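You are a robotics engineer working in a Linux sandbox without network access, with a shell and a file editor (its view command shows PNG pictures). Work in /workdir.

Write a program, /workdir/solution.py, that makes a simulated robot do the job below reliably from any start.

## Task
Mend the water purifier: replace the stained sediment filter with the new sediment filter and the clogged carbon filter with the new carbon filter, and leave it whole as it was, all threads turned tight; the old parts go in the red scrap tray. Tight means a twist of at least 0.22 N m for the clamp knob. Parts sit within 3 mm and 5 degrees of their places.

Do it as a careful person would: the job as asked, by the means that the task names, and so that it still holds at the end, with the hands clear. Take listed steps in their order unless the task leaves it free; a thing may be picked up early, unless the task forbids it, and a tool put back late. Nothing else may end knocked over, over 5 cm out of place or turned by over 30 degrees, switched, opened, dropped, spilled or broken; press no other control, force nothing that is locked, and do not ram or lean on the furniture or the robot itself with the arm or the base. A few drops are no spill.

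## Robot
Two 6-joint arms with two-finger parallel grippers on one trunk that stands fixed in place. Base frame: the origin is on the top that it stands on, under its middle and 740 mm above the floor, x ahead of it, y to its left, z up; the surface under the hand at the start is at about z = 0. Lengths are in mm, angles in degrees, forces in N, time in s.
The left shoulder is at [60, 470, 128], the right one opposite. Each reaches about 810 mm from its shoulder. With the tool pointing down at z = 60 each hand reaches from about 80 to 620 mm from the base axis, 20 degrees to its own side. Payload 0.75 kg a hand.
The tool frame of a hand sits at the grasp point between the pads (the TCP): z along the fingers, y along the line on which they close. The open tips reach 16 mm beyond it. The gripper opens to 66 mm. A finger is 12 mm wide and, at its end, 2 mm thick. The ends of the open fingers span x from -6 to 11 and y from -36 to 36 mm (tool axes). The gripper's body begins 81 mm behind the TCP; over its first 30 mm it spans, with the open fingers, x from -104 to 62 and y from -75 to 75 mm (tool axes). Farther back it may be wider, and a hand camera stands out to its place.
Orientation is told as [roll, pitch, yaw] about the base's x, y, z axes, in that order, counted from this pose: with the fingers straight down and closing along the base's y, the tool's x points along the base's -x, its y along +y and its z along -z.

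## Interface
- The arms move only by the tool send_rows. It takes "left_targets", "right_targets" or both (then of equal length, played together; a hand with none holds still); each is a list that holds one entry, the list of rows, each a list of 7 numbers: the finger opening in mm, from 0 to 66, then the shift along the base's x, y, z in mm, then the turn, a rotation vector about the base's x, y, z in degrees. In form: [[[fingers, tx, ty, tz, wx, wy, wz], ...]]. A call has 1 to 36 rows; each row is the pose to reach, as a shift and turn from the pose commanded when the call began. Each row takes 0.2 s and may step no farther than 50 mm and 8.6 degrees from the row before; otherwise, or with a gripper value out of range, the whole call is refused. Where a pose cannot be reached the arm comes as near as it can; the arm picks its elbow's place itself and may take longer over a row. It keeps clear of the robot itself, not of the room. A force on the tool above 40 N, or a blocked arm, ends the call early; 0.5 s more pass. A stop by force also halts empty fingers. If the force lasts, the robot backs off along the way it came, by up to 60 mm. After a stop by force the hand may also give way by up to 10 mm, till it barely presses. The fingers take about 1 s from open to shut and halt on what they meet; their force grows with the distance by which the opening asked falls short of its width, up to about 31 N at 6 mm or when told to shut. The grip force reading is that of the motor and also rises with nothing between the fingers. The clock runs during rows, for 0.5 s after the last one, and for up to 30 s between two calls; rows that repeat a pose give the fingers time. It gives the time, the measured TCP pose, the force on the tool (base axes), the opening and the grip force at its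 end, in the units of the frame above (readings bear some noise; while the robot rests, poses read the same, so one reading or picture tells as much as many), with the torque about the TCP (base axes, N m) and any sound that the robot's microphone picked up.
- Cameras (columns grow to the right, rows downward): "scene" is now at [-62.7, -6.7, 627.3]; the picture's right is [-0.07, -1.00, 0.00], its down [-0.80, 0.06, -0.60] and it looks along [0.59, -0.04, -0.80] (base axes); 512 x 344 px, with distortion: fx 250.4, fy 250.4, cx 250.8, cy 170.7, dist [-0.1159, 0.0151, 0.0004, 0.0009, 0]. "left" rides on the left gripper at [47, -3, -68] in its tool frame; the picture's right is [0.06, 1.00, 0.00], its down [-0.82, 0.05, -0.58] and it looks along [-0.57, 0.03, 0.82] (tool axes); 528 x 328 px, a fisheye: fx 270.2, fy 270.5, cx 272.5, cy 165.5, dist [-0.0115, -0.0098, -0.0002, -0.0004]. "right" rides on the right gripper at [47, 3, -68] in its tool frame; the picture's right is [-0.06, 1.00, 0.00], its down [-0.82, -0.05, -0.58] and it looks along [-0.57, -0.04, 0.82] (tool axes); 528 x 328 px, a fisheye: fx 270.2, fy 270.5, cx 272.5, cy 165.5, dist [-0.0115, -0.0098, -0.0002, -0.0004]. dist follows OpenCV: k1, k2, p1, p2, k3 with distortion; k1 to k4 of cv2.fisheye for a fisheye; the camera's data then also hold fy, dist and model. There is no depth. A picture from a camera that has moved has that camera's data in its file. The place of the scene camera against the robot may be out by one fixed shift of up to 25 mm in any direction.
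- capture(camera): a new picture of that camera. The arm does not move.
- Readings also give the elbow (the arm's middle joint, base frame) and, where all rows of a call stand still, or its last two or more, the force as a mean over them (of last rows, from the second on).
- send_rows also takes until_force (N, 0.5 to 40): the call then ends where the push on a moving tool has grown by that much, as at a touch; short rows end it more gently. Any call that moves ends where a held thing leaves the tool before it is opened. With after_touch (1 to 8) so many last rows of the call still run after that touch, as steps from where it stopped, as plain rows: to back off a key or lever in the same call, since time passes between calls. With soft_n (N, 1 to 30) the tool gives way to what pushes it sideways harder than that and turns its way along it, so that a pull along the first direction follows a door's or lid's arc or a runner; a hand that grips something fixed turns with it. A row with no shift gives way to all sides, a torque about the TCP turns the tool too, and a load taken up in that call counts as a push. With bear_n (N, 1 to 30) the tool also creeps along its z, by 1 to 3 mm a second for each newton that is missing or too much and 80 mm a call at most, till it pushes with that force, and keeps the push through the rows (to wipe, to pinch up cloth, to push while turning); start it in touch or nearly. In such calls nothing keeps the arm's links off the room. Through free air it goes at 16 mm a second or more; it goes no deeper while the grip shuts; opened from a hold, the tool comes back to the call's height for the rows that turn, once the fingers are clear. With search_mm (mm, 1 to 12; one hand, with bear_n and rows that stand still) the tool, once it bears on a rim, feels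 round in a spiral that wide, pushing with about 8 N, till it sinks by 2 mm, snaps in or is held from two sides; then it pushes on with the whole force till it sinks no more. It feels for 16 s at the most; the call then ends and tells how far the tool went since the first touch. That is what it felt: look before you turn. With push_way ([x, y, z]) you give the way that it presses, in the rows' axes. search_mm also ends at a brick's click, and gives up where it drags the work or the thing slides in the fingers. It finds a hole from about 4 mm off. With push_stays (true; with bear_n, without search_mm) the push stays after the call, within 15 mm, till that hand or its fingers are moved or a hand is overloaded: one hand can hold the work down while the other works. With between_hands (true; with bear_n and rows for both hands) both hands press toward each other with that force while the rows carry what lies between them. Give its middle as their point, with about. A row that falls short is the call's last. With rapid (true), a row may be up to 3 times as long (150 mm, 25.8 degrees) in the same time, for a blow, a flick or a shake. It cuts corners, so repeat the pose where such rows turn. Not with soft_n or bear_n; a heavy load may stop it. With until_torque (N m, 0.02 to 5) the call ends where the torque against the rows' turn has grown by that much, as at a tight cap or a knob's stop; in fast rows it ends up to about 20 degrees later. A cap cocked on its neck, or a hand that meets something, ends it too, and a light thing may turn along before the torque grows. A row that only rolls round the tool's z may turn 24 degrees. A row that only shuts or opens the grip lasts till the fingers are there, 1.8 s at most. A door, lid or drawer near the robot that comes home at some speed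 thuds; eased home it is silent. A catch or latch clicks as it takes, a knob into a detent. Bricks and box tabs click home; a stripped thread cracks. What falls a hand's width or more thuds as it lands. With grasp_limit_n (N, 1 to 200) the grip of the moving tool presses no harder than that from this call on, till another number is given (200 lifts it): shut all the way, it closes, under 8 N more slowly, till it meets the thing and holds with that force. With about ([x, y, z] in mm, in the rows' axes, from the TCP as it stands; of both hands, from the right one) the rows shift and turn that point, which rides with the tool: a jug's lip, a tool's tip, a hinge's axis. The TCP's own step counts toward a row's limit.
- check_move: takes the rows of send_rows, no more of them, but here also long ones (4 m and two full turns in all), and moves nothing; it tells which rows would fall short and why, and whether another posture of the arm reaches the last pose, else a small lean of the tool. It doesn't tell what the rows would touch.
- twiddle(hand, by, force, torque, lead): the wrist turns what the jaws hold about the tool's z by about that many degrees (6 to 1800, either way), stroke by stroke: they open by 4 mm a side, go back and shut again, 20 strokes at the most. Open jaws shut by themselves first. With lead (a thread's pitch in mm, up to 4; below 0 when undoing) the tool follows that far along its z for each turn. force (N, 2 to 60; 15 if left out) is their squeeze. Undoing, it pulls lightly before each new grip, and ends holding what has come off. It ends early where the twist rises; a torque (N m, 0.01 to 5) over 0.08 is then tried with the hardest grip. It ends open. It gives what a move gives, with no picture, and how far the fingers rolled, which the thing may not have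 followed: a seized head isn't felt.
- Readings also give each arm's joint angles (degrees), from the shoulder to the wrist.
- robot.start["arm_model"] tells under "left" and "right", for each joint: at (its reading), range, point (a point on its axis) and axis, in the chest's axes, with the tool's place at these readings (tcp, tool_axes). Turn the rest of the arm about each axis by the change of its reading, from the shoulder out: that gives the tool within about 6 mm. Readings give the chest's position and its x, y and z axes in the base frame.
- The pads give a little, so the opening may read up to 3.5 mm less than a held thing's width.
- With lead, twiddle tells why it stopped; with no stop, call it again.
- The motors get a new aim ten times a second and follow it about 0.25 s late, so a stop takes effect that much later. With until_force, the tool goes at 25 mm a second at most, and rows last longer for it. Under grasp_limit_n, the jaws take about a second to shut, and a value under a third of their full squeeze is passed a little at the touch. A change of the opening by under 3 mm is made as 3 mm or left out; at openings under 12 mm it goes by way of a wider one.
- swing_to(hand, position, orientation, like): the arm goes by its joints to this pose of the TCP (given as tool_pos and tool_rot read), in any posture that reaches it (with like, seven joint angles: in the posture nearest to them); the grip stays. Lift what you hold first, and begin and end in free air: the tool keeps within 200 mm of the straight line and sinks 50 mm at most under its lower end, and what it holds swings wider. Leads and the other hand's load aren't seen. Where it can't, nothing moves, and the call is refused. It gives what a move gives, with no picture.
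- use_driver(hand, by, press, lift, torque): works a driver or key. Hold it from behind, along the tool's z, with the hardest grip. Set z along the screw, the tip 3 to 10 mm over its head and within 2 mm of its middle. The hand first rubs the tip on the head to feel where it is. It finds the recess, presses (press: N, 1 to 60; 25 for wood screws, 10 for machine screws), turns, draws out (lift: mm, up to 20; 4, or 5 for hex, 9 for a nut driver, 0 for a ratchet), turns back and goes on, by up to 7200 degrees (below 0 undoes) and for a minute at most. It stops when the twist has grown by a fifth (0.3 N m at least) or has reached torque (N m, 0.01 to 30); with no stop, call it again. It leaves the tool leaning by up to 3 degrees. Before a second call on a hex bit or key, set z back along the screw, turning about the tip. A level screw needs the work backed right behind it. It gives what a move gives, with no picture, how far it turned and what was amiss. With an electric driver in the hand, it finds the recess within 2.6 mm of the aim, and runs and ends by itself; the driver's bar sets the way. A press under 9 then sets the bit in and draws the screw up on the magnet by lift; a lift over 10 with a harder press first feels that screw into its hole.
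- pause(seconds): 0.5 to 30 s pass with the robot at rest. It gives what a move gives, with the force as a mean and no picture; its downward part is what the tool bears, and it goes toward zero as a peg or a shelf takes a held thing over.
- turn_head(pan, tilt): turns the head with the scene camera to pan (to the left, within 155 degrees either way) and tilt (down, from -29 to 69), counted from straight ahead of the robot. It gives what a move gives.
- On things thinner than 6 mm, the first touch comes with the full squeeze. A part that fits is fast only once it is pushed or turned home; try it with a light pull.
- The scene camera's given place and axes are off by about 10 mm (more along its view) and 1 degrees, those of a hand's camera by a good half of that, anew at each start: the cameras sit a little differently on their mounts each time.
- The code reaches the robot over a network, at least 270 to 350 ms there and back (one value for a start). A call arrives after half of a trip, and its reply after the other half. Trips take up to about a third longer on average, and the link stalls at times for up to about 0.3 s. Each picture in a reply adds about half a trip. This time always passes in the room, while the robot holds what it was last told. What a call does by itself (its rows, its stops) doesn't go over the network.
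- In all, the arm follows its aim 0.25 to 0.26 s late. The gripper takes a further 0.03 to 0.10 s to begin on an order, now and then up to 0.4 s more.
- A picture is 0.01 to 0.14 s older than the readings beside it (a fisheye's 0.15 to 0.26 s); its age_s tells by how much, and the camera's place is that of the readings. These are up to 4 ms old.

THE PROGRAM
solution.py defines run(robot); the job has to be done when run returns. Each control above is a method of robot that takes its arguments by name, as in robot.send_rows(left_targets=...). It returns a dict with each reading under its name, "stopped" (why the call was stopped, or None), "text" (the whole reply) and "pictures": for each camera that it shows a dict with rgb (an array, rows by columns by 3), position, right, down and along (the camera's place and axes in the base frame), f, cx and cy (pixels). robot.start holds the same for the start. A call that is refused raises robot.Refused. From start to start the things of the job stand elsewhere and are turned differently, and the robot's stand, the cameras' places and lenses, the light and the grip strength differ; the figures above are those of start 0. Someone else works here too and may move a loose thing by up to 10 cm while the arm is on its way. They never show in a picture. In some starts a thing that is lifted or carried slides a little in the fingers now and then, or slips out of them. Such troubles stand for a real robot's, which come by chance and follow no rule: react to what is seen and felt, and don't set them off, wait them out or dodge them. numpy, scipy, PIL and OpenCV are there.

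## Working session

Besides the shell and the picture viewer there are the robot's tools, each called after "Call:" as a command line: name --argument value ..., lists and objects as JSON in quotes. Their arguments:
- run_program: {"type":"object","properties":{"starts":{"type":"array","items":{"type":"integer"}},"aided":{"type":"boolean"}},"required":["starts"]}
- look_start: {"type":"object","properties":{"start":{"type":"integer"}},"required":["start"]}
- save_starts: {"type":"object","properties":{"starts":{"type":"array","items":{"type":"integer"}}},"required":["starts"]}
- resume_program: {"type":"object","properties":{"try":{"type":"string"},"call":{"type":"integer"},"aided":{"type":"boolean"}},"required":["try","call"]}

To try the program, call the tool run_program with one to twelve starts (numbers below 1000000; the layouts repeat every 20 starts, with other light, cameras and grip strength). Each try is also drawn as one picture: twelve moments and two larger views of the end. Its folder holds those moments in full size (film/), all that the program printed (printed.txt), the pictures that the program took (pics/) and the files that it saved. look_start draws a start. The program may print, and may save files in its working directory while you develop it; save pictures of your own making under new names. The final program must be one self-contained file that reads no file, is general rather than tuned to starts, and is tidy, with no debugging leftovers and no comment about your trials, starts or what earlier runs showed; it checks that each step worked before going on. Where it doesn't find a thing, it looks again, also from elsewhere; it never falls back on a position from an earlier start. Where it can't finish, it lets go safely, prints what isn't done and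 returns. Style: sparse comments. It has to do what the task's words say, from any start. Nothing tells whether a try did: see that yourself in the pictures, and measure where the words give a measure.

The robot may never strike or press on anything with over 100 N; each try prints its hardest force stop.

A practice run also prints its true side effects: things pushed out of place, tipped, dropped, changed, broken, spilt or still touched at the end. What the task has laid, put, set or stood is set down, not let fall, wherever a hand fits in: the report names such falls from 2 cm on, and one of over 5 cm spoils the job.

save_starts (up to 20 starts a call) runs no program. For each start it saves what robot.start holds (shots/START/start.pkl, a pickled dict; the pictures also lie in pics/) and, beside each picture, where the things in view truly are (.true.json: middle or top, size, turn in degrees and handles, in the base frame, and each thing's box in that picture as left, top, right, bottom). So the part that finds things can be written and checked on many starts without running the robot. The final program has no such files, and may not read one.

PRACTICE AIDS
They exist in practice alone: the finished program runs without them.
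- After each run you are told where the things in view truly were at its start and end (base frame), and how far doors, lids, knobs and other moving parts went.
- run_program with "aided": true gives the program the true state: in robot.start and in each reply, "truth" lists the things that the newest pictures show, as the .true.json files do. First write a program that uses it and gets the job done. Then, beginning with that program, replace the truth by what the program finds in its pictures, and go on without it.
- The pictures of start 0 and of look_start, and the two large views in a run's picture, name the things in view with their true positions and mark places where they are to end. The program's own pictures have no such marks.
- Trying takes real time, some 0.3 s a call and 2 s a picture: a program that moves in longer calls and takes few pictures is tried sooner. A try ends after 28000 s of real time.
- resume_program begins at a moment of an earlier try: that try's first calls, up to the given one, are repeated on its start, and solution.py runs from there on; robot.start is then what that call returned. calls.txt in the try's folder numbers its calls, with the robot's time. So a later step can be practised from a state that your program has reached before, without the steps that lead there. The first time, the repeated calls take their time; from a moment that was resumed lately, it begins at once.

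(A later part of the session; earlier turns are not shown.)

```bash
cd /workdir && cat dev/p6_job.py dev/dbg.py dev/e12.py dev/e13.py
```

```text
# ---------------------------------------------------------------- the job

class Job:
    def __init__(self, robot):
        self.robot = robot
        readings = dict(robot.start)
        self.hands = {name: Hand(robot, name, readings) for name in SHOULDER}
        self.purifier = Thing('purifier', CLOSED_BODY)
        self.cover = Thing('cover', COVER, 68, 34)
        self.knob = Thing('clamp knob', KNOB, 8, 34)
        self.head = Thing('filter head', HEAD, 22, 40)
        self.old = {'sediment': Thing('stained sediment filter', filter_model('brown'), 78, 44),
                    'carbon': Thing('clogged carbon filter', filter_model('grey'), 78, 44)}
        self.new = {'sediment': Thing('new sediment filter', filter_model('white'), 78, 44),
                    'carbon': Thing('new carbon filter', filter_model('blue'), 78, 44)}
        self.scrap = Thing('scrap tray', tray_model('red', 30))
        self.spares = Thing('spares tray', tray_model('purple', 13))
        self.seats = {self.head: pose(HEAD_SEAT), self.knob: pose(KNOB_SEAT), self.cover: pose(COVER_SEAT)}
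        self.purifier.parts = dict(self.seats)
        self.standing = [self.scrap, self.spares, *self.new.values()]
        self.scene_shift = np.zeros(3)

    # ------------------------------------------------------------ finding things

    def scene(self):
        picture = Picture(self.robot.capture(camera='scene')['pictures']['scene'])
        picture.pose = shifted(picture.pose, self.scene_shift)
        return picture

    def spot(self, picture, thing, radius, lift=0):
        """Search the scene camera's picture for a thing. Gives its pose, or None."""
        T, share, tint = locate(picture, thing.model, inv(picture.pose), thing.pose, radius, lift, 180, 1)
        if share < 0.45 or tint < 0.4:
            return None
        T, eye = picture.pose @ T, picture.pose[:3, 3]
        top = apply(T, Z * thing.model.height)
        level = eye + (top - eye) * (thing.pose[2, 3] + thing.model.height - eye[2]) / (top[2] - eye[2])
        thing.pose = upright(*level[:2], thing.pose[2, 3], yaw_of(T))
        return T

    def find(self, thing, radius=130):
        """Look for a thing with the scene camera, from several directions if need be."""
        self.clear()
        pan = np.clip(heading(thing.pose[:2, 3] + [60, 0]), -70, 70)
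        for turn, reach in ((None, radius), ((pan, 62), radius), ((pan / 2, 50), 480), ((35, 62), 480), ((-35, 62), 480)):
            if turn:
                self.robot.turn_head(pan=float(turn[0]), tilt=float(turn[1]))
            if self.spot(self.scene(), thing, reach) is not None:
                return
        raise Trouble(f'the {thing.name} is not to be seen')

    def sight(self, hand, thing, point=None):
        """Go and look at a thing from some way off; find it anew if it is not there."""
        for distance in (200, 230, 170):
            at = apply(thing.pose, Z * thing.model.height if point is None else point)
            hand.travel(hand.viewpoint(at, distance), self.headroom(hand))
            if hand.look(thing, 45, 15, 8):
                return
            self.find(thing)
        raise Trouble(f'the {hand.name} hand cannot make out the {thing.name}')

    def survey(self):
        self.clear()
        for hand in self.hands.values():
            hand.calibrate()
        for thing in (self.purifier, self.scrap, self.spares):
            self.find(thing, 480)
        for thing in self.new.values():
            thing.pose = shifted(self.spares.pose, Z * 4)
            self.find(thing)

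    # ------------------------------------------------------------ room on the table

    def headroom(self, hand):
        """The TCP's height at which the hand and its load pass over everything."""
        hanging = hand.grasp[2, 3] if hand.held else 16
        return hanging + (135 if hand.held else self.purifier.model.height + 25)

    def clear(self, but=None):
        for hand in self.hands.values():
            rest = np.array([250, hand.side * 400, 300])
            if hand is not but and norm(hand.pose[:3, 3] - rest) > 40:
                tilt = np.degrees(np.arccos(-hand.pose[2, 2])) if hand.held else 0
                hand.travel(pose(rest, pointing(bearing(hand.name, rest), tilt)), self.headroom(hand))

    def nearest(self, point):
        return min(self.hands.values(), key=lambda hand: norm((point - SHOULDER[hand.name])[:2]))

    def free_place(self, thing, hands, yaws=(0,)):
        """The place on the table, near the robot and in reach of these hands, with the most room round it."""
        ways = circle(1, 0, 36)[:, :2]
        bounds = [(apply(other.pose, np.vstack([shape.corners() for shape in other.own.shapes]))[:, :2] @ ways.T).max(0)
                  for other in self.standing if other is not thing]
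        discs = [(self.purifier.pose[:2, 3], TAP_REACH), ((0, 0), 55), *((at[:2], 120) for at in SHOULDER.values())]
        bounds += [ways @ at + radius for at, radius in discs]
        places = np.array([(x, y) for x in range(20, 360, 10) for y in range(-400, 401, 10)], float)
        reach = np.array([norm(places - SHOULDER[hand.name][:2], axis=1) for hand in hands])
        strain = 0.25 * np.maximum(reach - 560, 0).sum(0) + np.maximum(240 - reach, 0).sum(0) + 0.03 * places[:, 0]
        if len(hands) > 1:
            strain += np.maximum(150 - norm(places, axis=1), 0)
        options = []
        for yaw in yaws:
            own = (apply(upright(0, 0, 0, yaw), thing.own.shapes[0].corners())[:, :2] @ ways.T).min(0)
            room = np.min([(places @ ways.T + own - bound).max(1) for bound in bounds], 0)
            merit = np.minimum(room, 45 + room / 10) - strain - 0.05 * abs(yaw - yaws[0])
            options.append((merit.max(), room[merit.argmax()], upright(*places[merit.argmax()], 0, yaw)))
        _, room, place = max(options, key=lambda option: option[0])
        if room < 10:
            raise Trouble(f'there is no room to put the {thing.name} down')
        return place

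    # ------------------------------------------------------------ taking and putting

    def pose_of(self, thing):
        return self.purifier.pose @ self.purifier.parts[thing] if thing in self.purifier.parts else thing.pose

    def close_in(self, hand, thing, yaw, tilt):
        """Bring the open fingers round a thing, measuring on the way."""
        host = self.purifier if thing in self.purifier.parts else thing
        target = lambda: holding(apply(self.pose_of(thing), Z * thing.contact), yaw, tilt)
        over = thing.own.height - thing.contact + 3
        hand.opening = min(thing.width + 20, 66)
        hand.go(target() @ pose(-Z * (over + 22)), 20)
        for _ in range(4):
            if not hand.look(host, 18, 8, 5):
                raise Trouble(f'the {thing.name} is not where it was seen')
            above = target() @ pose(-Z * (over + 12))
            if norm(difference(above, hand.pose)[:2]) < 2.5:
                break
            hand.settle(above, 1.5, 2)
        for _ in range(4):
            hand.settle(target(), 1.0, 3, step=8)
            if not hand.look(host, 6, 4, 2):
                raise Trouble(f'the {thing.name} is not where it was seen')
            if (np.abs(difference(target(), hand.pose)[:3]) < [2, 2, 3]).all():
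                return
        raise Trouble(f'the {hand.name} hand does not get to the {thing.name}')

    def seize(self, hand, thing):
        hand.grip(0)
        if abs(hand.width - thing.width) > 4.5:
            raise Trouble(f'the fingers did not close on the {thing.name}')
        hand.held, hand.grasp = thing, inv(hand.pose) @ self.pose_of(thing)
        hand.grasp[1, 3] = 0
        self.purifier.parts.pop(thing, None)
        self.standing = [other for other in self.standing if other is not thing]

    def lift(self, hand, by):
        hand.go(shifted(hand.pose, Z * by), 6)
        hand.inspect()

    def carrying(self, hand, place, yaw=None):
        """The tool pose that brings the held thing to a place. A round thing may turn so that the hand faces yaw."""
        T = place @ inv(hand.grasp)
        if yaw is not None:
            T = place @ pose(R=rot(Z * (yaw - heading(T[:3, 1]) + 90))) @ inv(hand.grasp)
        return T

    def lower(self, hand, target, force=6):
        """Go down toward the target till the load touches. Gives the height that is left."""
        drop = hand.pose[2, 3] - target[2, 3] + 14
        start = hand.pose
        end = shifted(target, -Z * 14)
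        hand.send([between(hand.name, start, end, s) for s in np.linspace(0, 1, min(int(drop / 3), 34) + 1)[1:]] + [end],
                  until_force=force)
        return hand.pose[2, 3] - target[2, 3]

    def release(self, hand):
        thing, hand.held = hand.held, None
        hand.grip(min(thing.width + 20, 66))
        hand.go(hand.pose @ pose(-Z * (thing.own.height - thing.contact + 25)), 8)

    def set_down(self, hand, place):
        thing = hand.held
        yaw = None if thing.own.period else bearing(hand.name, place[:3, 3])
        hand.travel(shifted(self.carrying(hand, place, yaw), Z * 45), self.headroom(hand))
        hand.inspect()
        target = self.carrying(hand, place, yaw)
        hand.go(shifted(target, Z * 22), 8)
        for force in (6, 9, 12):
            if self.lower(hand, target, force) < 10:
                break
        else:
            raise Trouble(f'the {thing.name} does not come down')
        T = hand.pose @ hand.grasp
        hand.rise += place[2, 3] - T[2, 3]
        thing.pose = upright(*T[:2, 3], place[2, 3], yaw_of(T))
        self.standing.append(thing)
        self.release(hand)
        hand.look(thing)

    def take_off(self, hand, part, rise):
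        """Lift a part off the purifier and stand it on the table."""
        self.clear(hand)
        self.sight(hand, self.purifier)
        point = apply(self.pose_of(part), Z * part.contact)
        yaw = bearing(hand.name, point)
        self.close_in(hand, part, yaw, hand.tilt_for(point + Z * rise, yaw))
        self.seize(hand, part)
        self.lift(hand, rise)
        self.park(hand)

    def park(self, hand):
        part = hand.held
        back = -(rot(Z * bearing(hand.name, hand.pose[:3, 3])) @ X)
        natural = yaw_of(hand.pose @ hand.grasp) - bearing(hand.name, hand.pose[:3, 3]) - 90 * hand.side
        self.set_down(hand, self.free_place(part, [hand], natural + np.array([0, -15, 15, -30, 30, -45, 45])))

    # ------------------------------------------------------------ the steps

    def assign(self):
        self.near = self.nearest(self.purifier.pose[:3, 3])
        self.far = self.hands[OTHER[self.near.name]]

    def remove_cover(self):
        self.assign()
        self.take_off(self.far, self.cover, 60)

    def knob_height(self, hand, picture):
        """The knob's lift off its seat, measured against the head."""
        camera = hand.mount @ inv(hand.pose)
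        guesses = [camera @ self.pose_of(self.knob) @ pose(Z * dz) for dz in (0, -2.5, 2.5)]
        T = max((refine(picture, KNOB.edges, G, G, [1, 1, 5, 0.1, 0.1, 0.01]) for G in guesses), key=lambda fit: fit[1])[0]
        return (inv(camera @ self.purifier.pose) @ T)[2, 3] - KNOB_SEAT[2]

    def stroke(self, hand, by):
        """One turn of the knob, from the far end of the wrist's range."""
        point = apply(self.pose_of(self.knob), Z * self.knob.contact)
        yaw = bearing(hand.name, point)
        tilt = hand.tilt_for(point - (rot(Z * yaw) @ X) * 8, yaw)
        target = pose(point, pointing(yaw, tilt) @ rot(-Z * by / 2)) @ pose(-Z * PAD[2])
        hand.roll(hand.pose, wrap(-by / 2) - hand.read('joint angles')[6] * -1 if 0 else 0) if 0 else None
        return target
# ---- practice scaffolding
import pickle,base64,sys,io,time
np.set_printoptions(precision=1,suppress=True,linewidth=200)
FITS=[]
class Spy:
    def __init__(s,r,n0=0):
        s.r=r; s.start=r.start; s.Refused=r.Refused; s.log=[]; s.n0=n0; s.truth={t['name']:t for t in r.start.get('truth',[])}; s.last=dict(r.start)
    def __getattr__(s,n):
        if n.startswith('__'): raise AttributeError(n)
        f=getattr(s.r,n)
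        def g(**k):
            o=f(**k); s.last.update(o)
            if n=='capture': s.truth={t['name']:t for t in o.get('truth',[])}
            s.log.append((n,k,o))
            if o.get('stopped'): print('      STOP',s.n,o['stopped'][:110])
            for w in ('thud','click','crack'):
                if w in o.get('text',''): print('      SOUND',s.n,[l for l in o['text'].split('\n') if w in l])
            return o
        return g
    @property
    def n(s): return s.n0+len(s.log)
    def tr(s,*names):
        return ' '.join(f"{n.split()[0][:4]}{n.split()[1][:4]}{[int(v) for v in t['centre']]}y{t.get('yaw'):.0f}t{t.get('tilt')}" for n,t in s.truth.items() if any(k in n for k in names) and 'centre' in t)
SPY=None
def show(h,tag=''):
    T=h.pose
    print('   ',tag,'#%d t%.0f'%(SPY.n,h.readings['time_s']),h.name,T[:3,3],'z',T[:3,2]*57.3,'q6',h.read('joint angles')[6],'F',h.read('contact_force'),'Tz %.2f'%h.read('torque')[2],'w',h.width)
_locate=locate
LAST=[0,0]
def locate(picture,model,camera,guess,*a):
    t=time.time(); o=_locate(picture,model,camera,guess,*a); LAST[:]=o[1],o[2],time.time()-t
    FITS.append((SPY.n,picture.rgb.astype('u1'),np.packbits(picture.clear),{k:getattr(picture,k) for k in('focal','centre','dist','fisheye','pose','size')},[(type(x).__name__,vars(x)) for x in model.shapes],model.spots,model.period,camera,guess,a,o))
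    return o
_look=Hand.look
def look(h,thing,*a,**k):
    G=thing.pose; ok=_look(h,thing,*a,**k); W=thing.pose
    key={'purifier':['cover','head','knob'] if len(thing.parts)>2 else ['head','knob','water']}.get(thing.name,[thing.name])
    print(f"      look #{SPY.n} {h.name[0]} {thing.name} {'ok' if ok else 'FAIL'} q{LAST[0]:.2f} c{LAST[1]:.2f} {LAST[2]:.1f}s",W[:2,3],'y%.1f'%yaw_of(W),'d',W[:2,3]-G[:2,3],'skew',rotvec(h.skew)[:2],'rise %.1f'%h.rise,SPY.tr(*key))
    return ok
Hand.look=look
_inspect=Hand.inspect
def inspect(h,*a,**k):
    ok=_inspect(h,*a,**k); W=h.pose@h.grasp
    print(f"      inspect #{SPY.n} {h.held.name} {'ok' if ok else 'FAIL'}",h.grasp[:3,3],'axis',h.grasp[:2,2]*57.3,'at',W[:3,3],'y%.1f'%yaw_of(W),SPY.tr(h.held.name))
    return ok
Hand.inspect=inspect
_spot=Job.spot
def spot(j,p,thing,*a,**k):
    o=_spot(j,p,thing,*a,**k); print(f"      spot #{SPY.n} {thing.name} {'FAIL' if o is None else 'ok'} q{LAST[0]:.2f} c{LAST[1]:.2f} {LAST[2]:.1f}s",thing.pose[:3,3],'y%.0f'%yaw_of(thing.pose),SPY.tr(thing.name)); return o
Job.spot=spot
def _traced(name):
    f=getattr(Job,name)
    def g(j,h,*a,**k):
        o=f(j,h,*a,**k); show(h,name+(' %.1f'%o if isinstance(o,float) else '')); return o
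    setattr(Job,name,g)
for _n in ('close_in','seize','lower','release','lift'): _traced(_n)
class _P(pickle.Pickler):
    def persistent_id(s,o):
        if isinstance(o,Spy): return 'robot'
        if o is SPY.readings: return 'readings'
        if isinstance(o,type) and o.__name__ in ('Job','Hand','Thing','Model','Box','Cylinder'): return 'class '+o.__name__
        if isinstance(o,Model):
            for k,v in globals().items():
                if v is o: return 'class '+k
class _U(pickle.Unpickler):
    def persistent_load(s,i): return SPY if i=='robot' else SPY.readings if i=='readings' else globals()[i[6:]]
def checkpoint(job,name):
    with open(f'ck_{name}_{SPY.n}.pkl','wb') as f: _P(f).dump(job)
    print(f'== {name} done at call {SPY.n}, t={SPY.last["time_s"]:.0f}')
def begin(robot):
    global SPY
    SPY=Spy(robot,globals().get('CALL0',0))
    if 'STATE' in globals():
        SPY.readings=dict(robot.start); return _U(io.BytesIO(base64.b64decode(STATE))).load()
    job=Job(SPY); SPY.readings=job.hands['left'].readings; return job
def finish():
    pickle.dump([(n,k,{a:b for a,b in o.items() if a!='pictures' or KEEP}) for n,k,o in SPY.log],open('log.pkl','wb')); pickle.dump(FITS,open('fits.pkl','wb'))
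KEEP=True
def run(robot):
    job=begin(robot)
    try:
        job.survey(); checkpoint(job,'survey')
        job.remove_cover(); checkpoint(job,'cover')
        job.clear(); job.sight(job.near,job.purifier)
        job.close_in(job.near,job.knob,bearing(job.near.name,job.purifier.pose[:3,3]),0); checkpoint(job,'atknob')
    finally: finish()
def run(robot):
    job=begin(robot)
    try:
        job.clear()
        for h in job.hands.values(): h.calibrate()
        job.find(job.purifier,480); job.assign(); h=job.far; part=job.cover
        job.sight(h,job.purifier)
        for rep in range(2):
            point=apply(job.pose_of(part),Z*part.contact); yaw=bearing(h.name,point)
            job.close_in(h,part,yaw,h.tilt_for(point+Z*60,yaw))
            job.seize(h,part); h.inspect(); job.lift(h,60); T=h.pose
            if h.width>20:
                h.call('pause',seconds=8); h.inspect()
                for k in range(2):
                    h.go(shifted(T,-(rot(Z*yaw)@X)*200),32); h.inspect(); h.go(T,32); h.inspect(); show(h)
            if h.width>20:
                target=job.carrying(h,job.purifier.pose@job.seats[part])
                h.settle(shifted(target,Z*20),.8,step=8); h.inspect()
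                target=job.carrying(h,job.purifier.pose@job.seats[part])
                h.settle(shifted(target,Z*15),.8,step=8); h.inspect()
                job.lower(h,target); h.inspect()
            job.release(h); job.purifier.parts[part]=job.seats[part]; h.look(job.purifier)
    finally: finish()
```

View /workdir/start0/pics/000_scene.png

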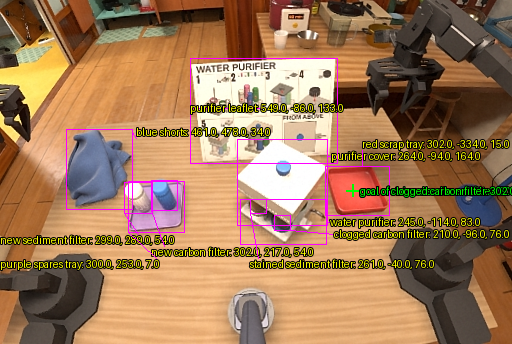

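```bash
cd /workdir && cat dev/tools.py dev/zoom.py mont.py; ls runs/016_start14 runs/016_start14/pics | head -70; cat runs/016_start14/printed.txt | cut -c1-200 | tail -40
```

```text
import glob,pickle,json,sys,time,os
for f in sorted(glob.glob('/workdir/dev/p[0-4]_*.py')): exec(open(f).read())
np.set_printoptions(precision=2,suppress=True,linewidth=200)
def toolpose(o,h): return pose(o[h+'_tool_pos'],Rotation.from_euler('xyz',o[h+'_tool_rot'],degrees=True).as_matrix()@DOWN)
def canvas(p,sc=2,gamma=.7,mask=True):
    im=(255*(p.rgb[:,:,::-1]/255)**gamma).astype('u1')
    if mask: im[~p.clear]=im[~p.clear]*.7+np.array([40,0,0])
    return cv2.resize(im,None,fx=sc,fy=sc,interpolation=cv2.INTER_CUBIC)
def draw(im,p,shapes,T,col=(0,255,0)):
    sc=im.shape[1]/p.size[0]
    P=(shapes if callable(shapes) else shapes.edges)(inv(T)[:3,3])[0]
    for u in p.project(apply(T,P)):
        if abs(u).max()<3000: cv2.circle(im,tuple(np.int32((u+.5)*sc)),1,col,-1)
    return im
def sheet(ims,cols,out='/workdir/v/m.png'):
    ims=list(ims)
    H=max(i.shape[0] for i in ims);W=max(i.shape[1] for i in ims)
    ims=[cv2.copyMakeBorder(i,0,H-i.shape[0],0,W-i.shape[1],0) for i in ims]
    while len(ims)%cols: ims.append(np.zeros_like(ims[0]))
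    cv2.imwrite(out,np.vstack([np.hstack(ims[k:k+cols]) for k in range(0,len(ims),cols)]))
def shots(run):
    last={}
    for nm,k,o in pickle.load(open(f'/workdir/runs/{run}/log.pkl','rb')):
        last.update({a:b for a,b in o.items() if a!='pictures'})
        if nm=='capture': yield k['camera'],o['pictures'][k['camera']],dict(last)
def mount(start,h):
    s=pickle.load(open(f'/workdir/shots/{start}/start.pkl','rb')); p=Picture(s['pictures'][h]); N=inv(p.pose)@toolpose(s,h)
    return find_fingers(p,N,66.)+(N,)
def tune(build,x0,views,steps=(2,1,.5,.25),spread=(15,15,15,5,5,5),fixed=()):
    """views: [picture,T]; coordinate search on model sizes"""
    x=dict(x0)
    def cost(x,upd=False):
        m=build(**x);s=0
        for v in views:
            T,q,n=refine(v[0],m.edges,v[1],v[1],spread,reaches=(4,2.5))
            s+=q
            if upd: v[1]=T
        return s/len(views)
    best=cost(x,True)
    for st in steps:
        for rep in range(2):
            ch=False
            for k in x:
                if k in fixed: continue
                for sg in (1,-1):
                    while True:
                        y={**x,k:x[k]+sg*st}; c=cost(y)
                        if c>best+1e-4: x=y;best=max(c,cost(x,True));ch=True
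                        else: break
            if not ch: break
        print(st,x,round(best,4))
    return x
import sys,cv2,numpy as np
# zoom.py cols scale file:x0,y0,x1,y1[:flip] ...
exec(open('/workdir/dev/tools.py').read())
ims=[]
for a in sys.argv[3:]:
    f,b,*fl=a.split(':'); x0,y0,x1,y1=map(int,b.split(','))
    im=cv2.imread(f)[y0:y1,x0:x1]; im=(255*(im/255)**.6).astype('u1')
    im=cv2.resize(im,None,fx=float(sys.argv[2]),fy=float(sys.argv[2]),interpolation=cv2.INTER_CUBIC)
    ims.append(im[::-1,::-1].copy() if fl else im)
sheet(ims,int(sys.argv[1]))
import sys,cv2,numpy as np
# mont.py out cols scale files...
out,cols,sc=sys.argv[1],int(sys.argv[2]),float(sys.argv[3])
ims=[]
for f in sys.argv[4:]:
    im=cv2.imread(f); im=cv2.resize(im,None,fx=sc,fy=sc,interpolation=cv2.INTER_CUBIC if sc>1 else cv2.INTER_AREA)
    cv2.putText(im,f.split('/')[-1][:-4],(5,15),0,0.5,(0,255,255),1); ims.append(im)
H=max(i.shape[0] for i in ims);W=max(i.shape[1] for i in ims)
ims=[cv2.copyMakeBorder(i,0,H-i.shape[0],0,W-i.shape[1],0) for i in ims]
while len(ims)%cols: ims.append(np.zeros_like(ims[0]))
cv2.imwrite(out,np.vstack([np.hstack(ims[k:k+cols]) for k in range(0,len(ims),cols)]))
runs/016_start14:
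calls.txt
ck_atknob_44.pkl
ck_cover_31.pkl
ck_survey_9.pkl
film
film.png
fits.pkl
log.pkl
pics
printed.txt
solution.py

runs/016_start14/pics:
000_left.json
000_left.png
000_right.json
000_right.png
000_scene.json
000_scene.png
004_left.json
004_left.png
005_right.json
005_right.png
006_scene.json
006_scene.png
007_scene.json
007_scene.png
008_scene.json
008_scene.png
009_scene.json
009_scene.png
010_scene.json
010_scene.png
012_right.json
012_right.png
015_right.json
015_right.png
019_right.json
019_right.png
025_right.json
025_right.png
029_right.json
029_right.png
033_right.json
033_right.png
039_right.json
039_right.png
045_left.json
045_left.png
047_left.json
047_left.png
052_left.json
052_left.png
058_left.json
058_left.png
      spot #5 purifier ok q0.81 c1.00 1.2s [287.5  25.6   0. ] y20 watepuri[304, -10, 83]y-70t0 puricove[295, 16, 164]y-70t0
      spot #6 scrap tray ok q0.90 c1.00 0.9s [ 324.6 -302.9    0. ] y-25 redscra[324, -313, 15]y-116t0
      spot #7 spares tray ok q0.80 c0.67 0.6s [376.2 303.6   0. ] y2 purpspar[382, 302, 7]y-89t0
      spot #8 new sediment filter ok q0.86 c0.97 0.3s [358.9 340.7   4. ] y2 newsedi[364, 335, 54]y40t0
      spot #9 new carbon filter ok q0.80 c0.78 0.3s [380.2 275.3   4. ] y2 newcarb[383, 266, 54]y-89t0
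== survey done at call 9, t=7
      look #11 r purifier ok q0.87 c1.00 4.1s [283.4  18.7] y17.7 d [-4.1 -6.9] skew [2.4 2.8] rise 5.6 puricove[295, 16, 164]y-70t0
      look #13 r purifier ok q0.87 c0.97 1.2s [281.9  25.9] y18.3 d [-1.5  7.2] skew [2.9 1.6] rise 1.7 puricove[295, 16, 164]y-70t0
      look #16 r purifier ok q0.83 c0.93 1.2s [280.9  25.8] y18.2 d [-1.  -0.1] skew [3.  1.7] rise 2.2 puricove[295, 16, 164]y-70t0
      look #20 r purifier ok q0.82 c0.92 0.3s [282.1  25.3] y18.1 d [ 1.2 -0.4] skew [2.6 1.6] rise 1.6 puricove[295, 16, 164]y-70t0
    close_in #20 t44 right [282.2  23.9 209. ] z [  6.3  12.4 -55.6] q6 0.3 F [-0.8 -3.6 -1.8] Tz -0.02 w 54.0
    seize #21 t46 right [282.1  25.  207.4] z [  6.3  12.6 -55.5] q6 0.3 F [-1.  -1.1  0.1] Tz 0.01 w 32.8
      inspect #23 cover ok [20.1  0.6 79.8] axis [-13.9  -0.8] at [282.   25.4 184.4] y18.2 puricove[295, 15, 223]y-70t0
    lift #23 t50 right [282.   25.5 266.7] z [  6.2  12.5 -55.6] q6 -0.5 F [ -5.2 -11.8  -8.4] Tz -0.06 w 32.8
      inspect #26 cover ok [17.   0.5 80.6] axis [-11.   -0.6] at [  22.1 -199.1   48.9] y11.8 puricove[35, -207, 88]y-78t4
      STOP 28 stopped in row 10 (right hand): the force on the tool changed by as much as was asked; the commanded pose now 
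    lower -0.8 #28 t62 right [  18.7 -197.2   81.6] z [  5.8   9.9 -56.1] q6 53.0 F [ 0.2  1.3 -1.4] Tz 0.02 w 32.8
    release #30 t66 right [  16.6 -205.3  110.9] z [  6.    8.8 -56.3] q6 52.1 F [ 0.1 -0.3 -4.2] Tz -0.03 w 53.8
      look #31 r cover ok q0.88 c1.00 0.7s [  21.6 -199. ] y12.2 d [ 3.6 -1.5] skew [2.1 2. ] rise 2.7 puricove[32, -203, 39]y-78t0
== cover done at call 31, t=66
      look #35 l purifier ok q0.85 c0.95 2.8s [299.  16.] y19.4 d [16.9 -9.3] skew [-0.2 -1.4] rise -3.0 watepuri[304, -10, 83]y-70t0 filthead[295, 16, 135]y-70t0 clamknob[295, 16, 162]y-71t0
      look #37 l purifier ok q0.75 c1.00 1.2s [296.9  17. ] y19.4 d [-2.1  0.9] skew [-0.4 -0.9] rise -2.5 watepuri[304, -10, 83]y-70t0 filthead[295, 16, 135]y-70t0 clamknob[295, 16, 162]y-71t0
      look #40 l purifier ok q0.75 c1.00 1.7s [297.7  17.5] y19.3 d [0.8 0.6] skew [-0.2 -0.9] rise -2.6 watepuri[304, -10, 83]y-70t0 filthead[295, 16, 135]y-70t0 clamknob[295, 16, 162]y-71t0
      look #44 l purifier ok q0.74 c1.00 0.3s [296.6  17.6] y19.6 d [-1.1  0.1] skew [-0.5 -0.8] rise -3.2 watepuri[304, -10, 83]y-70t0 filthead[295, 16, 135]y-70t0 clamknob[295, 16, 162]y-71t0
    close_in #44 t104 left [298.2  15.4 172.5] z [ -0.2  -0.1 -57.3] q6 0.1 F [ 1.7 -2.4  1.9] Tz -0.04 w 54.0
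== atknob done at call 44, t=104
```

```bash
cd /workdir && ls runs/*/pics | grep -c png; for r in runs/*; do echo $r $(ls $r/pics | grep -c png) $(tail -1 $r/calls.txt | cut -c1-40); done; python3 mont.py v/m.png 2 1.3 runs/016_start14/pics/045_left.png runs/016_start14/pics/047_left.png runs/016_start14/pics/058_left.png runs/016_start14/pics/039_right.png
```

```text
352
runs/002_start1 3
runs/003_start0 10 18 26.0 s capture
runs/004_start0 10 41 58.8 s capture
runs/005_start6 14 30 76.3 s capture
runs/006_start6 4 33 116.5 s capture
runs/007_start6 27 125 182.5 s send_rows
runs/008_start0 3 60 83.3 s send_rows
runs/008_start6 3 60 85.5 s send_rows
runs/009_start1 21 78 125.6 s capture
runs/010_start0 3 61 227.2 s send_rows
runs/011_start1 10 135 305.3 s send_rows
runs/012_start14 24 108 324.6 s capture
runs/013_start14 1 108 324.6 s capture
runs/014_start14 15 148 418.9 s capture
runs/015_start14 25 178 478.0 s capture
runs/016_start14 21 44 104.4 s capture
runs/016_start16 20 38 84.1 s capture
runs/016_start2 22 44 101.8 s capture
runs/016_start5 27 67 143.9 s capture
runs/017_start16 34 83 202.1 s capture
runs/017_start2 36 88 215.7 s capture
runs/017_start36 19 34 77.1 s capturetail: cannot open 'runs/002_start1/calls.txt' for reading: No such file or directory
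```

View /workdir/v/m.png

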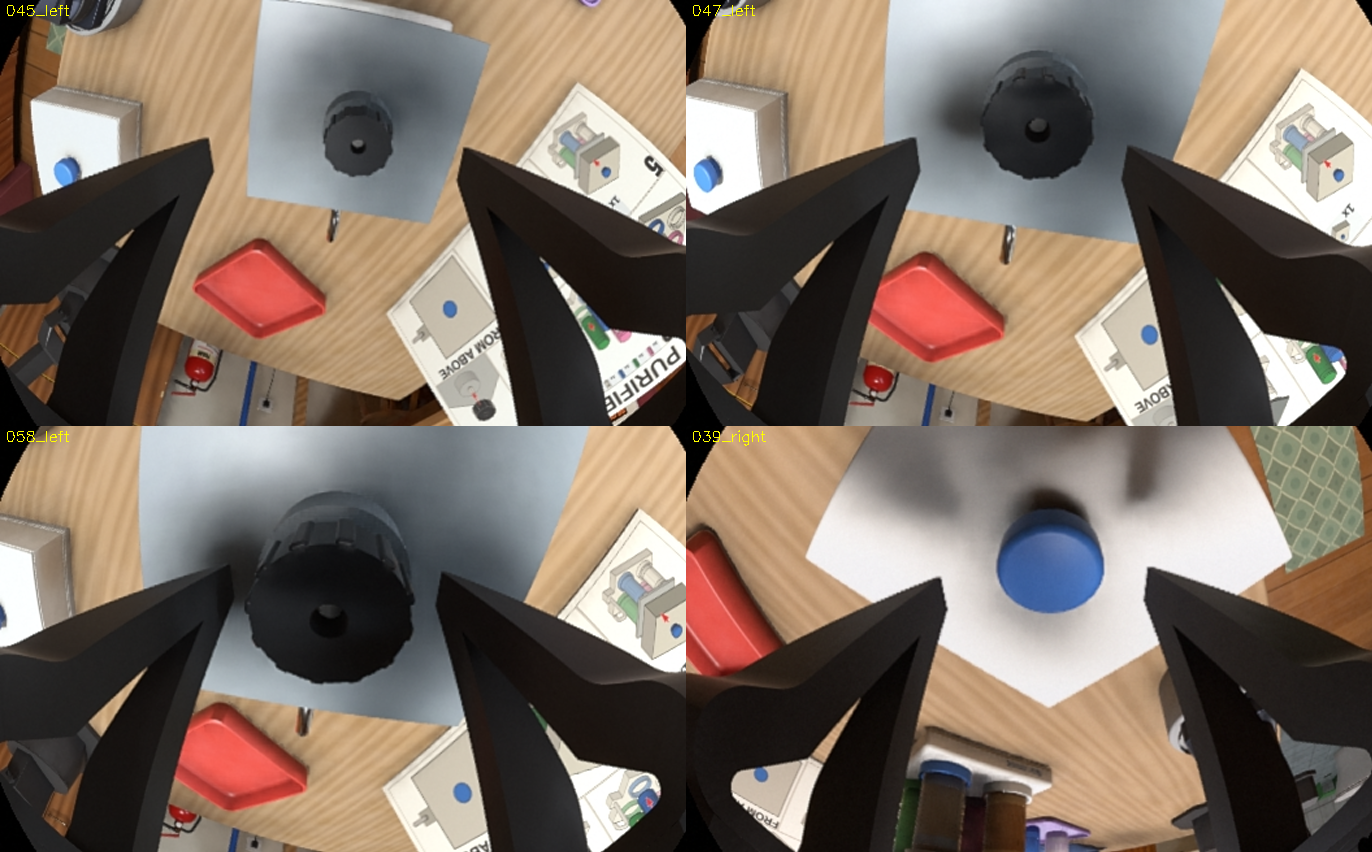

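```bash
cd /workdir && cat dev/e9.py dev/e10.py dev/e11.py | cut -c1-220; cat runs/012_start14/printed.txt | cut -c1-190 | tail -42
```

```text
def run(robot):
    r,L,R=setup(robot,STATE); h=R
    W=see(h,HEAD_KNOB,upright(249,-9,119,-50),10)
    for k in range(3):
        T=at(h,W,190)@pose(R=rot(Z*160)); h.settle(T); W=see(h,HEAD_KNOB,W,10)
        T=at(h,W,173+k)@pose(R=rot(Z*160)); h.settle(T,step=6); show(h,'pre')
        h.grip(0); show(h,'grip')
        for j in range(4):
            T=h.pose
            h.send([shifted(T,Z*i*.1)@pose(R=rot(-Z*10*i)) for i in range(1,9)]); show(h,' turn')
        h.picture(); r.tr('knob','head','water')
        h.grip(66); show(h,'open')
    dump(L,R); r.save()
PLATE=[Box(70,7,14,edges='top')]
def run(robot):
    r,L,R=setup(robot)
    c=r.truth['purifier cover']; W=upright(*c['centre'][:2],125,c['yaw'])
    for h in (L,R): h.go(home(h)); h.calibrate()
    h=R
    h.go(at(h,W,205,10,45)); W=see(h,COVER,W)
    h.settle(at(h,W,205,10,25),1.5); W=see(h,COVER,W,10)
    h.settle(at(h,W,205,10)@pose(-X*2),step=8); W=see(h,COVER,W,0); show(h)
    h.grip(0); show(h,'grip'); see(h,COVER,W,0,False)
    h.go(shifted(h.pose,Z*62),8)
    h.go(pose([70,-200,265],pointing(88,10))); h.go(pose([70,-200,95],pointing(88,10)))
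    h.go(pose([70,-200,70],pointing(88,10)),4,until_force=6)
    h.grip(66); h.go(shifted(h.pose,Z*60)); h.go(home(h))
    h=L; W=shifted(W,-Z*6)
    h.go(at(h,W,205)); W=see(h,HEAD_KNOB,W)
    for s in (-80,-160,0,80,160):
        h.settle(at(h,W,195)@pose(R=rot(Z*s)),1.5); V=see(h,HEAD_KNOB,W,10,False)
    W=see(h,HEAD_KNOB,W,10)
    h.opening=48; up=0
    for k in range(8):
        T=at(h,W,174+up)@pose(R=rot(Z*160)); h.settle(T,step=6); show(h,'pre')
        h.grip(0)
        h.roll(h.pose,-320,1.1); show(h,' turn'); up+=1.1
        h.grip(48); h.roll(h.pose,320); h.picture(); r.tr('knob','head','water')
    dump(L,R); r.save()
def run(robot):
    r,L,R=setup(robot,STATE)
    h=L; W=upright(298,15.5,119,-70)
    h.settle(at(h,W,179),step=6); show(h,'pre')
    h.grip(0); show(h,'grip')
    h.go(shifted(h.pose,Z*40),8); show(h,'lift'); h.picture(); r.tr('knob','head','water')
    P=upright(200,300)
    h.go(at(h,P,220)); h.go(at(h,P,45)); h.go(at(h,P,10),4,until_force=6); show(h,'down'); h.picture(); r.tr('knob')
    h.grip(55); h.go(shifted(h.pose,Z*30),8); h.picture(); r.tr('knob')
    h.go(at(h,P,220)); h.go(at(h,W,220)); W=see(h,HEAD,W,20)
    h.settle(at(h,W,185),1); W=see(h,HEAD,W,10); r.tr('head')
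    h.opening=60
    h.settle(at(h,W,154)@pose(-X*2),step=8); W=see(h,HEAD,W,0); show(h)
    h.grip(0); show(h,'grip'); see(h,HEAD,W,0,False); r.tr('head','water')
    h.go(shifted(h.pose,Z*70),5); show(h,'lift'); h.picture(); r.tr('head','water','filter')
    h.go(shifted(h.pose,Z*60))
    for back,z,tilt in ((200,150,75),(170,120,90),(260,200,60)):
        d=rot(Z*bearing('right',W[:3,3]))@X
        R.go(pose(np.r_[W[:2,3],z]-d*back,pointing(bearing('right',W[:3,3]),tilt))); show(R); R.picture(); r.tr('head')
    R.go(home(R))
    P=upright(60,180)
    h.go(at(h,P,250)); h.go(at(h,P,60)); h.go(at(h,P,20),4,until_force=6); show(h,'down'); h.picture(); r.tr('head')
    h.grip(60); h.go(shifted(h.pose,Z*30),8); h.picture(); r.tr('head')
    h.go(at(h,P,240))
    for z,tilt,back in ((200,10,50),(150,20,80),(120,30,120),(195,0,0)):
        h.go(at(h,W,z,tilt,back)); show(h); h.picture()
    h.go(home(h))
    for z,tilt,back in ((200,10,50),(150,20,80),(120,30,120),(100,50,150)):
        R.go(at(R,W,z,tilt,back)); show(R); R.picture()
    R.go(home(R)); r.capture(camera='scene')
    dump(L,R); r.save()
   see q0.50 [301.9  31.4 129.9] yaw -72.8 lean 5.6 skew [0. 0. 0.] rise 0.0 in tool [ -9.3   3.2 116.2]
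   see q0.59 [283.6  21.1 129.9] yaw -71.6 lean 0.0 skew [1.6 2.4 0. ] rise 6.8 in tool [ 18.3   2.  103.7]
   see q0.83 [281.2  24.8 129.9] yaw -72.2 lean 0.0 skew [2.7 1.7 0. ] rise 7.1 in tool [16.5 -1.5 75.6]
 #12 t32 right [281.9  26.7 207.3] z [  3.5  10.2 -56.3] q6 -0.2 lead [ 1.7 -0.7 -0.4] F [-4.2 -7.9 -4.4] Tz 0.02 w 65.9 0.0
grip #13 t35 right [282.2  27.2 207.5] z [  3.6  10.3 -56.3] q6 -0.2 lead [ 1.6 -0.7 -0.3] F [-2.7 -7.2  0. ] Tz 0.03 w 32.8 32.9
   see q0.83 [280.8  24.7 130. ] yaw -72.1 lean 0.1 skew [2.7 1.7 0. ] rise 7.1 in tool [17.5 -1.2 75.6]
   STOP 18 stopped in row 8 (right hand): the force on the tool changed by as muc
   see q0.63 [285.8  28.5 123.9] yaw -69.6 lean 0.0 skew [-1.5  1.7  0. ] rise 1.7 in tool [-10.   10.6  76.2]
   see q0.72 [286.3  25.5 122.9] yaw -71.0 lean 2.1 skew [-1.5  1.7  0. ] rise 1.7 in tool [ 1.3 -2.5 73.6]
   see q0.64 [286.   27.3 121.6] yaw -71.9 lean 1.0 skew [-1.5  1.7  0. ] rise 1.7 in tool [ 1.8 -1.3 73.3]
   see q0.63 [286.   27.5 123.3] yaw -69.7 lean 0.7 skew [-1.5  1.7  0. ] rise 1.7 in tool [-0.9 -1.6 73.4]
   see q0.89 [287.   25.1 122.5] yaw -70.9 lean 3.1 skew [-1.5  1.7  0. ] rise 1.7 in tool [-1.   4.2 71.9]
   see q0.79 [286.6  25.4 122.8] yaw -70.7 lean 2.9 skew [-1.5  1.7  0. ] rise 1.7 in tool [ 2.4  0.2 73.3]
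   see q0.84 [297.6  16.  123.9] yaw -70.8 lean 0.0 skew [-0.3 -1.   0. ] rise 2.3 in tool [ 2.4  0.3 73.4]
pre #43 t133 left [298.7  15.1 174. ] z [  0.2  -0.4 -57.3] q6 -160.1 lead [-1.6 -0.8 -0. ] F [  4.7 -10.3   2.6] Tz 0.00 w 48.1 0.1
 turn #45 t139 left [297.9  14.8 175. ] z [  0.3  -0.3 -57.3] q6 159.5 lead [-1.6 -0.7  0.5] F [-1.5  1.6 -3.2] Tz -0.15 w 32.8 32.6
    TRUE water purifier [304.0, -10.0, 83.0] y-70.0 t0; filter head [295.0, 16.0, 136.0] y-70.0 t0; clamp knob [295.0, 16.0, 164.0] y-110.0 t0;
pre #53 t164 left [297.7  16.8 176.6] z [  0.1   0.1 -57.3] q6 -160.2 lead [-1.5 -0.8  0.3] F [-2.2  5.7 -2.3] Tz -0.01 w 47.7 0.1
 turn #55 t170 left [297.7  15.9 177.4] z [  0.4  -0.  -57.3] q6 159.5 lead [-1.4 -0.6  0.8] F [-3.3  8.7 -3. ] Tz -0.12 w 32.3 32.4
    TRUE water purifier [304.0, -10.0, 83.0] y-70.0 t0; filter head [295.0, 16.0, 136.0] y-70.0 t0; clamp knob [295.0, 16.0, 165.0] y-150.0 t0;
pre #63 t195 left [297.7  15.7 178.7] z [  0.1  -0.1 -57.3] q6 -159.8 lead [-1.2 -0.5  0.1] F [-0.2 -0.1  0.8] Tz -0.03 w 48.3 0.1
 turn #65 t201 left [298.1  15.5 179.3] z [  0.1  -0.2 -57.3] q6 159.6 lead [-1.1 -0.5  0.5] F [ 3.2 -5.5  2. ] Tz -0.11 w 32.3 33.4
    TRUE water purifier [304.0, -10.0, 83.0] y-70.0 t0; filter head [295.0, 16.0, 136.0] y-70.0 t0; clamp knob [295.0, 16.0, 166.0] y168.0 t0;
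pre #68 t207 left [297.3  16.3 176. ] z [ -0.2   0.  -57.3] q6 -159.7 lead [-1.3 -0.8 -0.2] F [ 0.7 -3.2  1.2] Tz 0.07 w 48.3 0.0
 turn #70 t214 left [297.9  15.5 177.1] z [ -0.   -0.1 -57.3] q6 159.6 lead [-1.2 -0.6  0.5] F [ 6.  -8.2  1.7] Tz -0.10 w 32.3 33.5
    TRUE water purifier [304.0, -10.0, 83.0] y-70.0 t0; filter head [295.0, 16.0, 136.0] y-70.0 t0; clamp knob [295.0, 16.0, 167.0] y123.0 t0;
pre #73 t220 left [297.9  15.8 178.1] z [ -0.1  -0.  -57.3] q6 -159.7 lead [-1.2 -0.7 -0.2] F [ 1.8 -2.8 -0.5] Tz 0.06 w 48.3 0.0
 turn #75 t226 left [298.1  14.7 179. ] z [ -0.   -0.2 -57.3] q6 159.6 lead [-1.1 -0.6  0.6] F [-3.8  7.4 -3.1] Tz -0.13 w 32.5 33.4
    TRUE water purifier [304.0, -10.0, 83.0] y-70.0 t0; filter head [295.0, 16.0, 136.0] y-70.0 t0; clamp knob [295.0, 16.0, 168.0] y78.0 t0;
pre #83 t252 left [297.4  17.3 178.8] z [ -0.1   0.3 -57.3] q6 -160.1 lead [-1.8 -0.9  0.2] F [-0.4 -0.3 -1.4] Tz -0.01 w 48.3 0.1
 turn #85 t258 left [298.2  15.1 179.8] z [  0.1  -0.4 -57.3] q6 159.2 lead [-1.2 -0.7  0.8] F [ 1.2 -0.3 -0.7] Tz -0.12 w 32.3 33.5
    TRUE water purifier [304.0, -10.0, 83.0] y-70.0 t0; filter head [295.0, 16.0, 136.0] y-70.0 t0; clamp knob [295.0, 16.0, 169.0] y32.0 t0;
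pre #93 t282 left [298.7  14.2 180. ] z [  0.2  -0.5 -57.3] q6 -160.2 lead [-1.3 -0.7  0.1] F [ 5.  -9.6  3.1] Tz -0.01 w 48.3 0.1
 turn #95 t288 left [298.3  14.4 181.3] z [  0.1  -0.3 -57.3] q6 159.4 lead [-1.5 -0.8  0.7] F [ 0.9 -0.8 -0.3] Tz -0.08 w 32.5 32.9
    TRUE water purifier [304.0, -10.0, 83.0] y-70.0 t0; filter head [295.0, 16.0, 136.0] y-70.0 t0; clamp knob [295.0, 16.0, 170.0] y-10.0 t0;
pre #103 t313 left [297.3  15.6 181. ] z [ -0.1  -0.2 -57.3] q6 -159.9 lead [-1.3 -0.7  0.1] F [ 3.  -6.4  2.1] Tz -0.04 w 47.7 0.1
 turn #105 t318 left [297.3  15.9 184.9] z [ -0.1  -0.3 -57.3] q6 159.7 lead [-1.2 -0.8  0.4] F [-0.2 -0.3  0.2] Tz -0.10 w 33.6 32.4
    TRUE water purifier [304.0, -10.0, 83.0] y-70.0 t0; filter head [295.0, 16.0, 136.0] y-70.0 t0; clamp knob [295.0, 16.0, 170.0] y-52.0 t0;
```

```bash
cd /workdir && ls runs/015_start14/pics | grep png | tr '\n' ' '; ls runs/009_start1/pics | grep png | tr '\n' ' '; cat runs/015_start14/printed.txt | cut -c1-190 | tail -30
```

```text
143_left.png 144_left.png 145_right.png 155_left.png 160_left.png 163_left.png 166_left.png 171_left.png 178_left.png 180_left.png 182_left.png 185_right.png 187_right.png 189_right.png 195_left.png 198_left.png 201_left.png 203_left.png 205_left.png 208_left.png 211_right.png 213_right.png 215_right.png 217_right.png 219_scene.png 000_left.png 000_right.png 000_scene.png 002_left.png 005_right.png 008_left.png 010_left.png 018_left.png 021_left.png 024_left.png 032_left.png 036_right.png 040_right.png 047_right.png 056_right.png 065_right.png 073_right.png 082_right.png 084_right.png 086_right.png 096_right.png     TRUE clamp knob [198.0, 303.0, 12.0] y-36.0 t0;
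    TRUE clamp knob [198.0, 303.0, 11.0] y-35.0 t0;
   see q0.69 [293.2  15.6 119. ] yaw -70.5 lean 0.0 skew [-1.1 -0.8  0. ] rise -2.5 in tool [ 4.3 -2.5 94.5]
   see q0.67 [293.7  12.8 119. ] yaw -70.4 lean 0.0 skew [-1.4 -1.2  0. ] rise -2.6 in tool [-2.  -0.7 66.3]
    TRUE filter head [295.0, 16.0, 136.0] y-70.0 t0;
   see q0.66 [296.3  13.1 119. ] yaw -70.2 lean 0.0 skew [-0.9 -1.4  0. ] rise -2.8 in tool [ 2.5 -0.6 35.4]
 #29 t411 left [297.6  11.1 154.4] z [  0.6  -0.  -57.3] q6 -0.2 lead [-1.3 -0.5 -0.1] F [ 1.  -2.7  0.2] Tz -0.05 w 60.5 0.0
grip #30 t413 left [297.   10.9 154.6] z [  0.4  -0.  -57.3] q6 -0.3 lead [-1.3 -0.7  0.1] F [ 0.9 -1.7  0.6] Tz -0.08 w 41.2 32.6
   see q0.69 [295.5  13.6 119.2] yaw -70.7 lean 0.8 skew [-0.9 -1.4  0. ] rise -2.8 in tool [ 3.2 -0.4 35.3]
    TRUE water purifier [304.0, -10.0, 83.0] y-70.0 t0; filter head [294.0, 16.0, 136.0] y-70.0 t0;
lift #32 t418 left [298.2  10.2 226.5] z [  0.5  -0.1 -57.3] q6 -0.5 lead [-1.2 -0.6 -0.2] F [-5.8  9.7 -6.4] Tz 0.09 w 41.2 32.6
    TRUE water purifier [304.0, -10.0, 83.0] y-70.0 t0; new sediment f [364.0, 335.0, 54.0] y40.0 t0; new carbon fil [383.0, 266.0, 54.0] y-89.0 t0; filter head [295.0, 14.0, 208.0] y-70.0 t
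 #35 t424 right [ 218.3 -213.9  183.3] z [ 23.1  45.3 -26.4] q6 -81.9 lead [ 0.8 -0.3 -0.8] F [1.9 0.  2.1] Tz 0.06 w 65.7 0.1
    TRUE filter head [296.0, 12.0, 224.0] y-70.0 t0;
 #37 t425 right [ 217.3 -211.2  181.2] z [ 23.1  45.6 -25.9] q6 -93.3 lead [ 0.8 -0.3 -0.8] F [-0.3  2.3  1.3] Tz -0.03 w 65.7 0.2
    TRUE filter head [296.0, 12.0, 224.0] y-70.0 t0;
 #39 t427 right [ 213.9 -213.1  180.5] z [ 23.1  45.3 -26.4] q6 -84.9 lead [ 0.9 -0.2 -0.8] F [3.  0.9 1.6] Tz 0.02 w 65.7 0.0
    TRUE filter head [296.0, 12.0, 224.0] y-70.0 t0;
   STOP 44 stopped in row 12 (left hand): the force on the tool changed by as muc
down #44 t439 left [ 58.8 181.3  36.2] z [  0.1  -0.2 -57.3] q6 0.5 lead [ 0.2 -0.3  0.7] F [-0.1 -1.3 -0.8] Tz -0.07 w 41.2 32.8
    TRUE filter head [58.0, 187.0, 17.0] y-97.0 t0;
    TRUE filter head [59.0, 188.0, 17.0] y-97.0 t0;
 #50 t451 left [289.2  18.8 249.6] z [  4.6  -9.3 -56.4] q6 -0.9 lead [-0.7 -0.6  0.6] F [-5.5  9.4 -5.2] Tz -0.05 w 60.1 0.1
 #52 t453 left [282.9  34.7 220.6] z [  8.7 -17.  -54. ] q6 0.1 lead [-1.2 -0.9  0.6] F [ 3.6 -8.4  3.7] Tz -0.09 w 60.1 0.0
 #54 t455 left [269.3  68.  224.8] z [ 13.3 -25.5 -49.6] q6 -0.1 lead [-1.2 -0.7  0.6] F [ 2.7 -6.5  1.4] Tz -0.02 w 60.1 0.0
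 #56 t457 left [295.5  15.7 198.7] z [  0.2  -0.5 -57.3] q6 0.4 lead [-0.7 -0.6 -0.1] F [-4.9  9.1 -4.4] Tz 0.07 w 60.1 0.1
 #59 t467 right [294.5   4.9 243. ] z [  3.7   8.7 -56.5] q6 -0.6 lead [ 1.2 -1.1 -0.3] F [ -5.  -11.3  -5.5] Tz 0.05 w 65.7 0.1
 #61 t469 right [285.7  -8.4 219. ] z [  8.4  17.1 -54. ] q6 0.1 lead [ 1.7 -1.3 -0.3] F [4.  9.1 1.9] Tz 0.05 w 65.7 0.0
 #63 t470 right [268.2 -40.8 227.3] z [ 12.6  25.8 -49.6] q6 0.6 lead [ 1.6 -1.2 -0.4] F [3.  7.3 2.1] Tz -0.07 w 65.7 0.1
 #65 t473 right [243.2 -90.2 200.6] z [ 19.2  39.7 -36.6] q6 4.2 lead [ 1.4 -1.1 -0.6] F [1.6 5.6 1.5] Tz -0.02 w 65.7 0.0
```

```bash
cd /workdir && P=runs/015_start14/pics; python3 mont.py v/m.png 3 1.0 $P/195_left.png $P/198_left.png $P/205_left.png $P/208_left.png $P/211_right.png $P/213_right.png $P/217_right.png $P/219_scene.png $P/171_left.png
```

```text
(no output)
```

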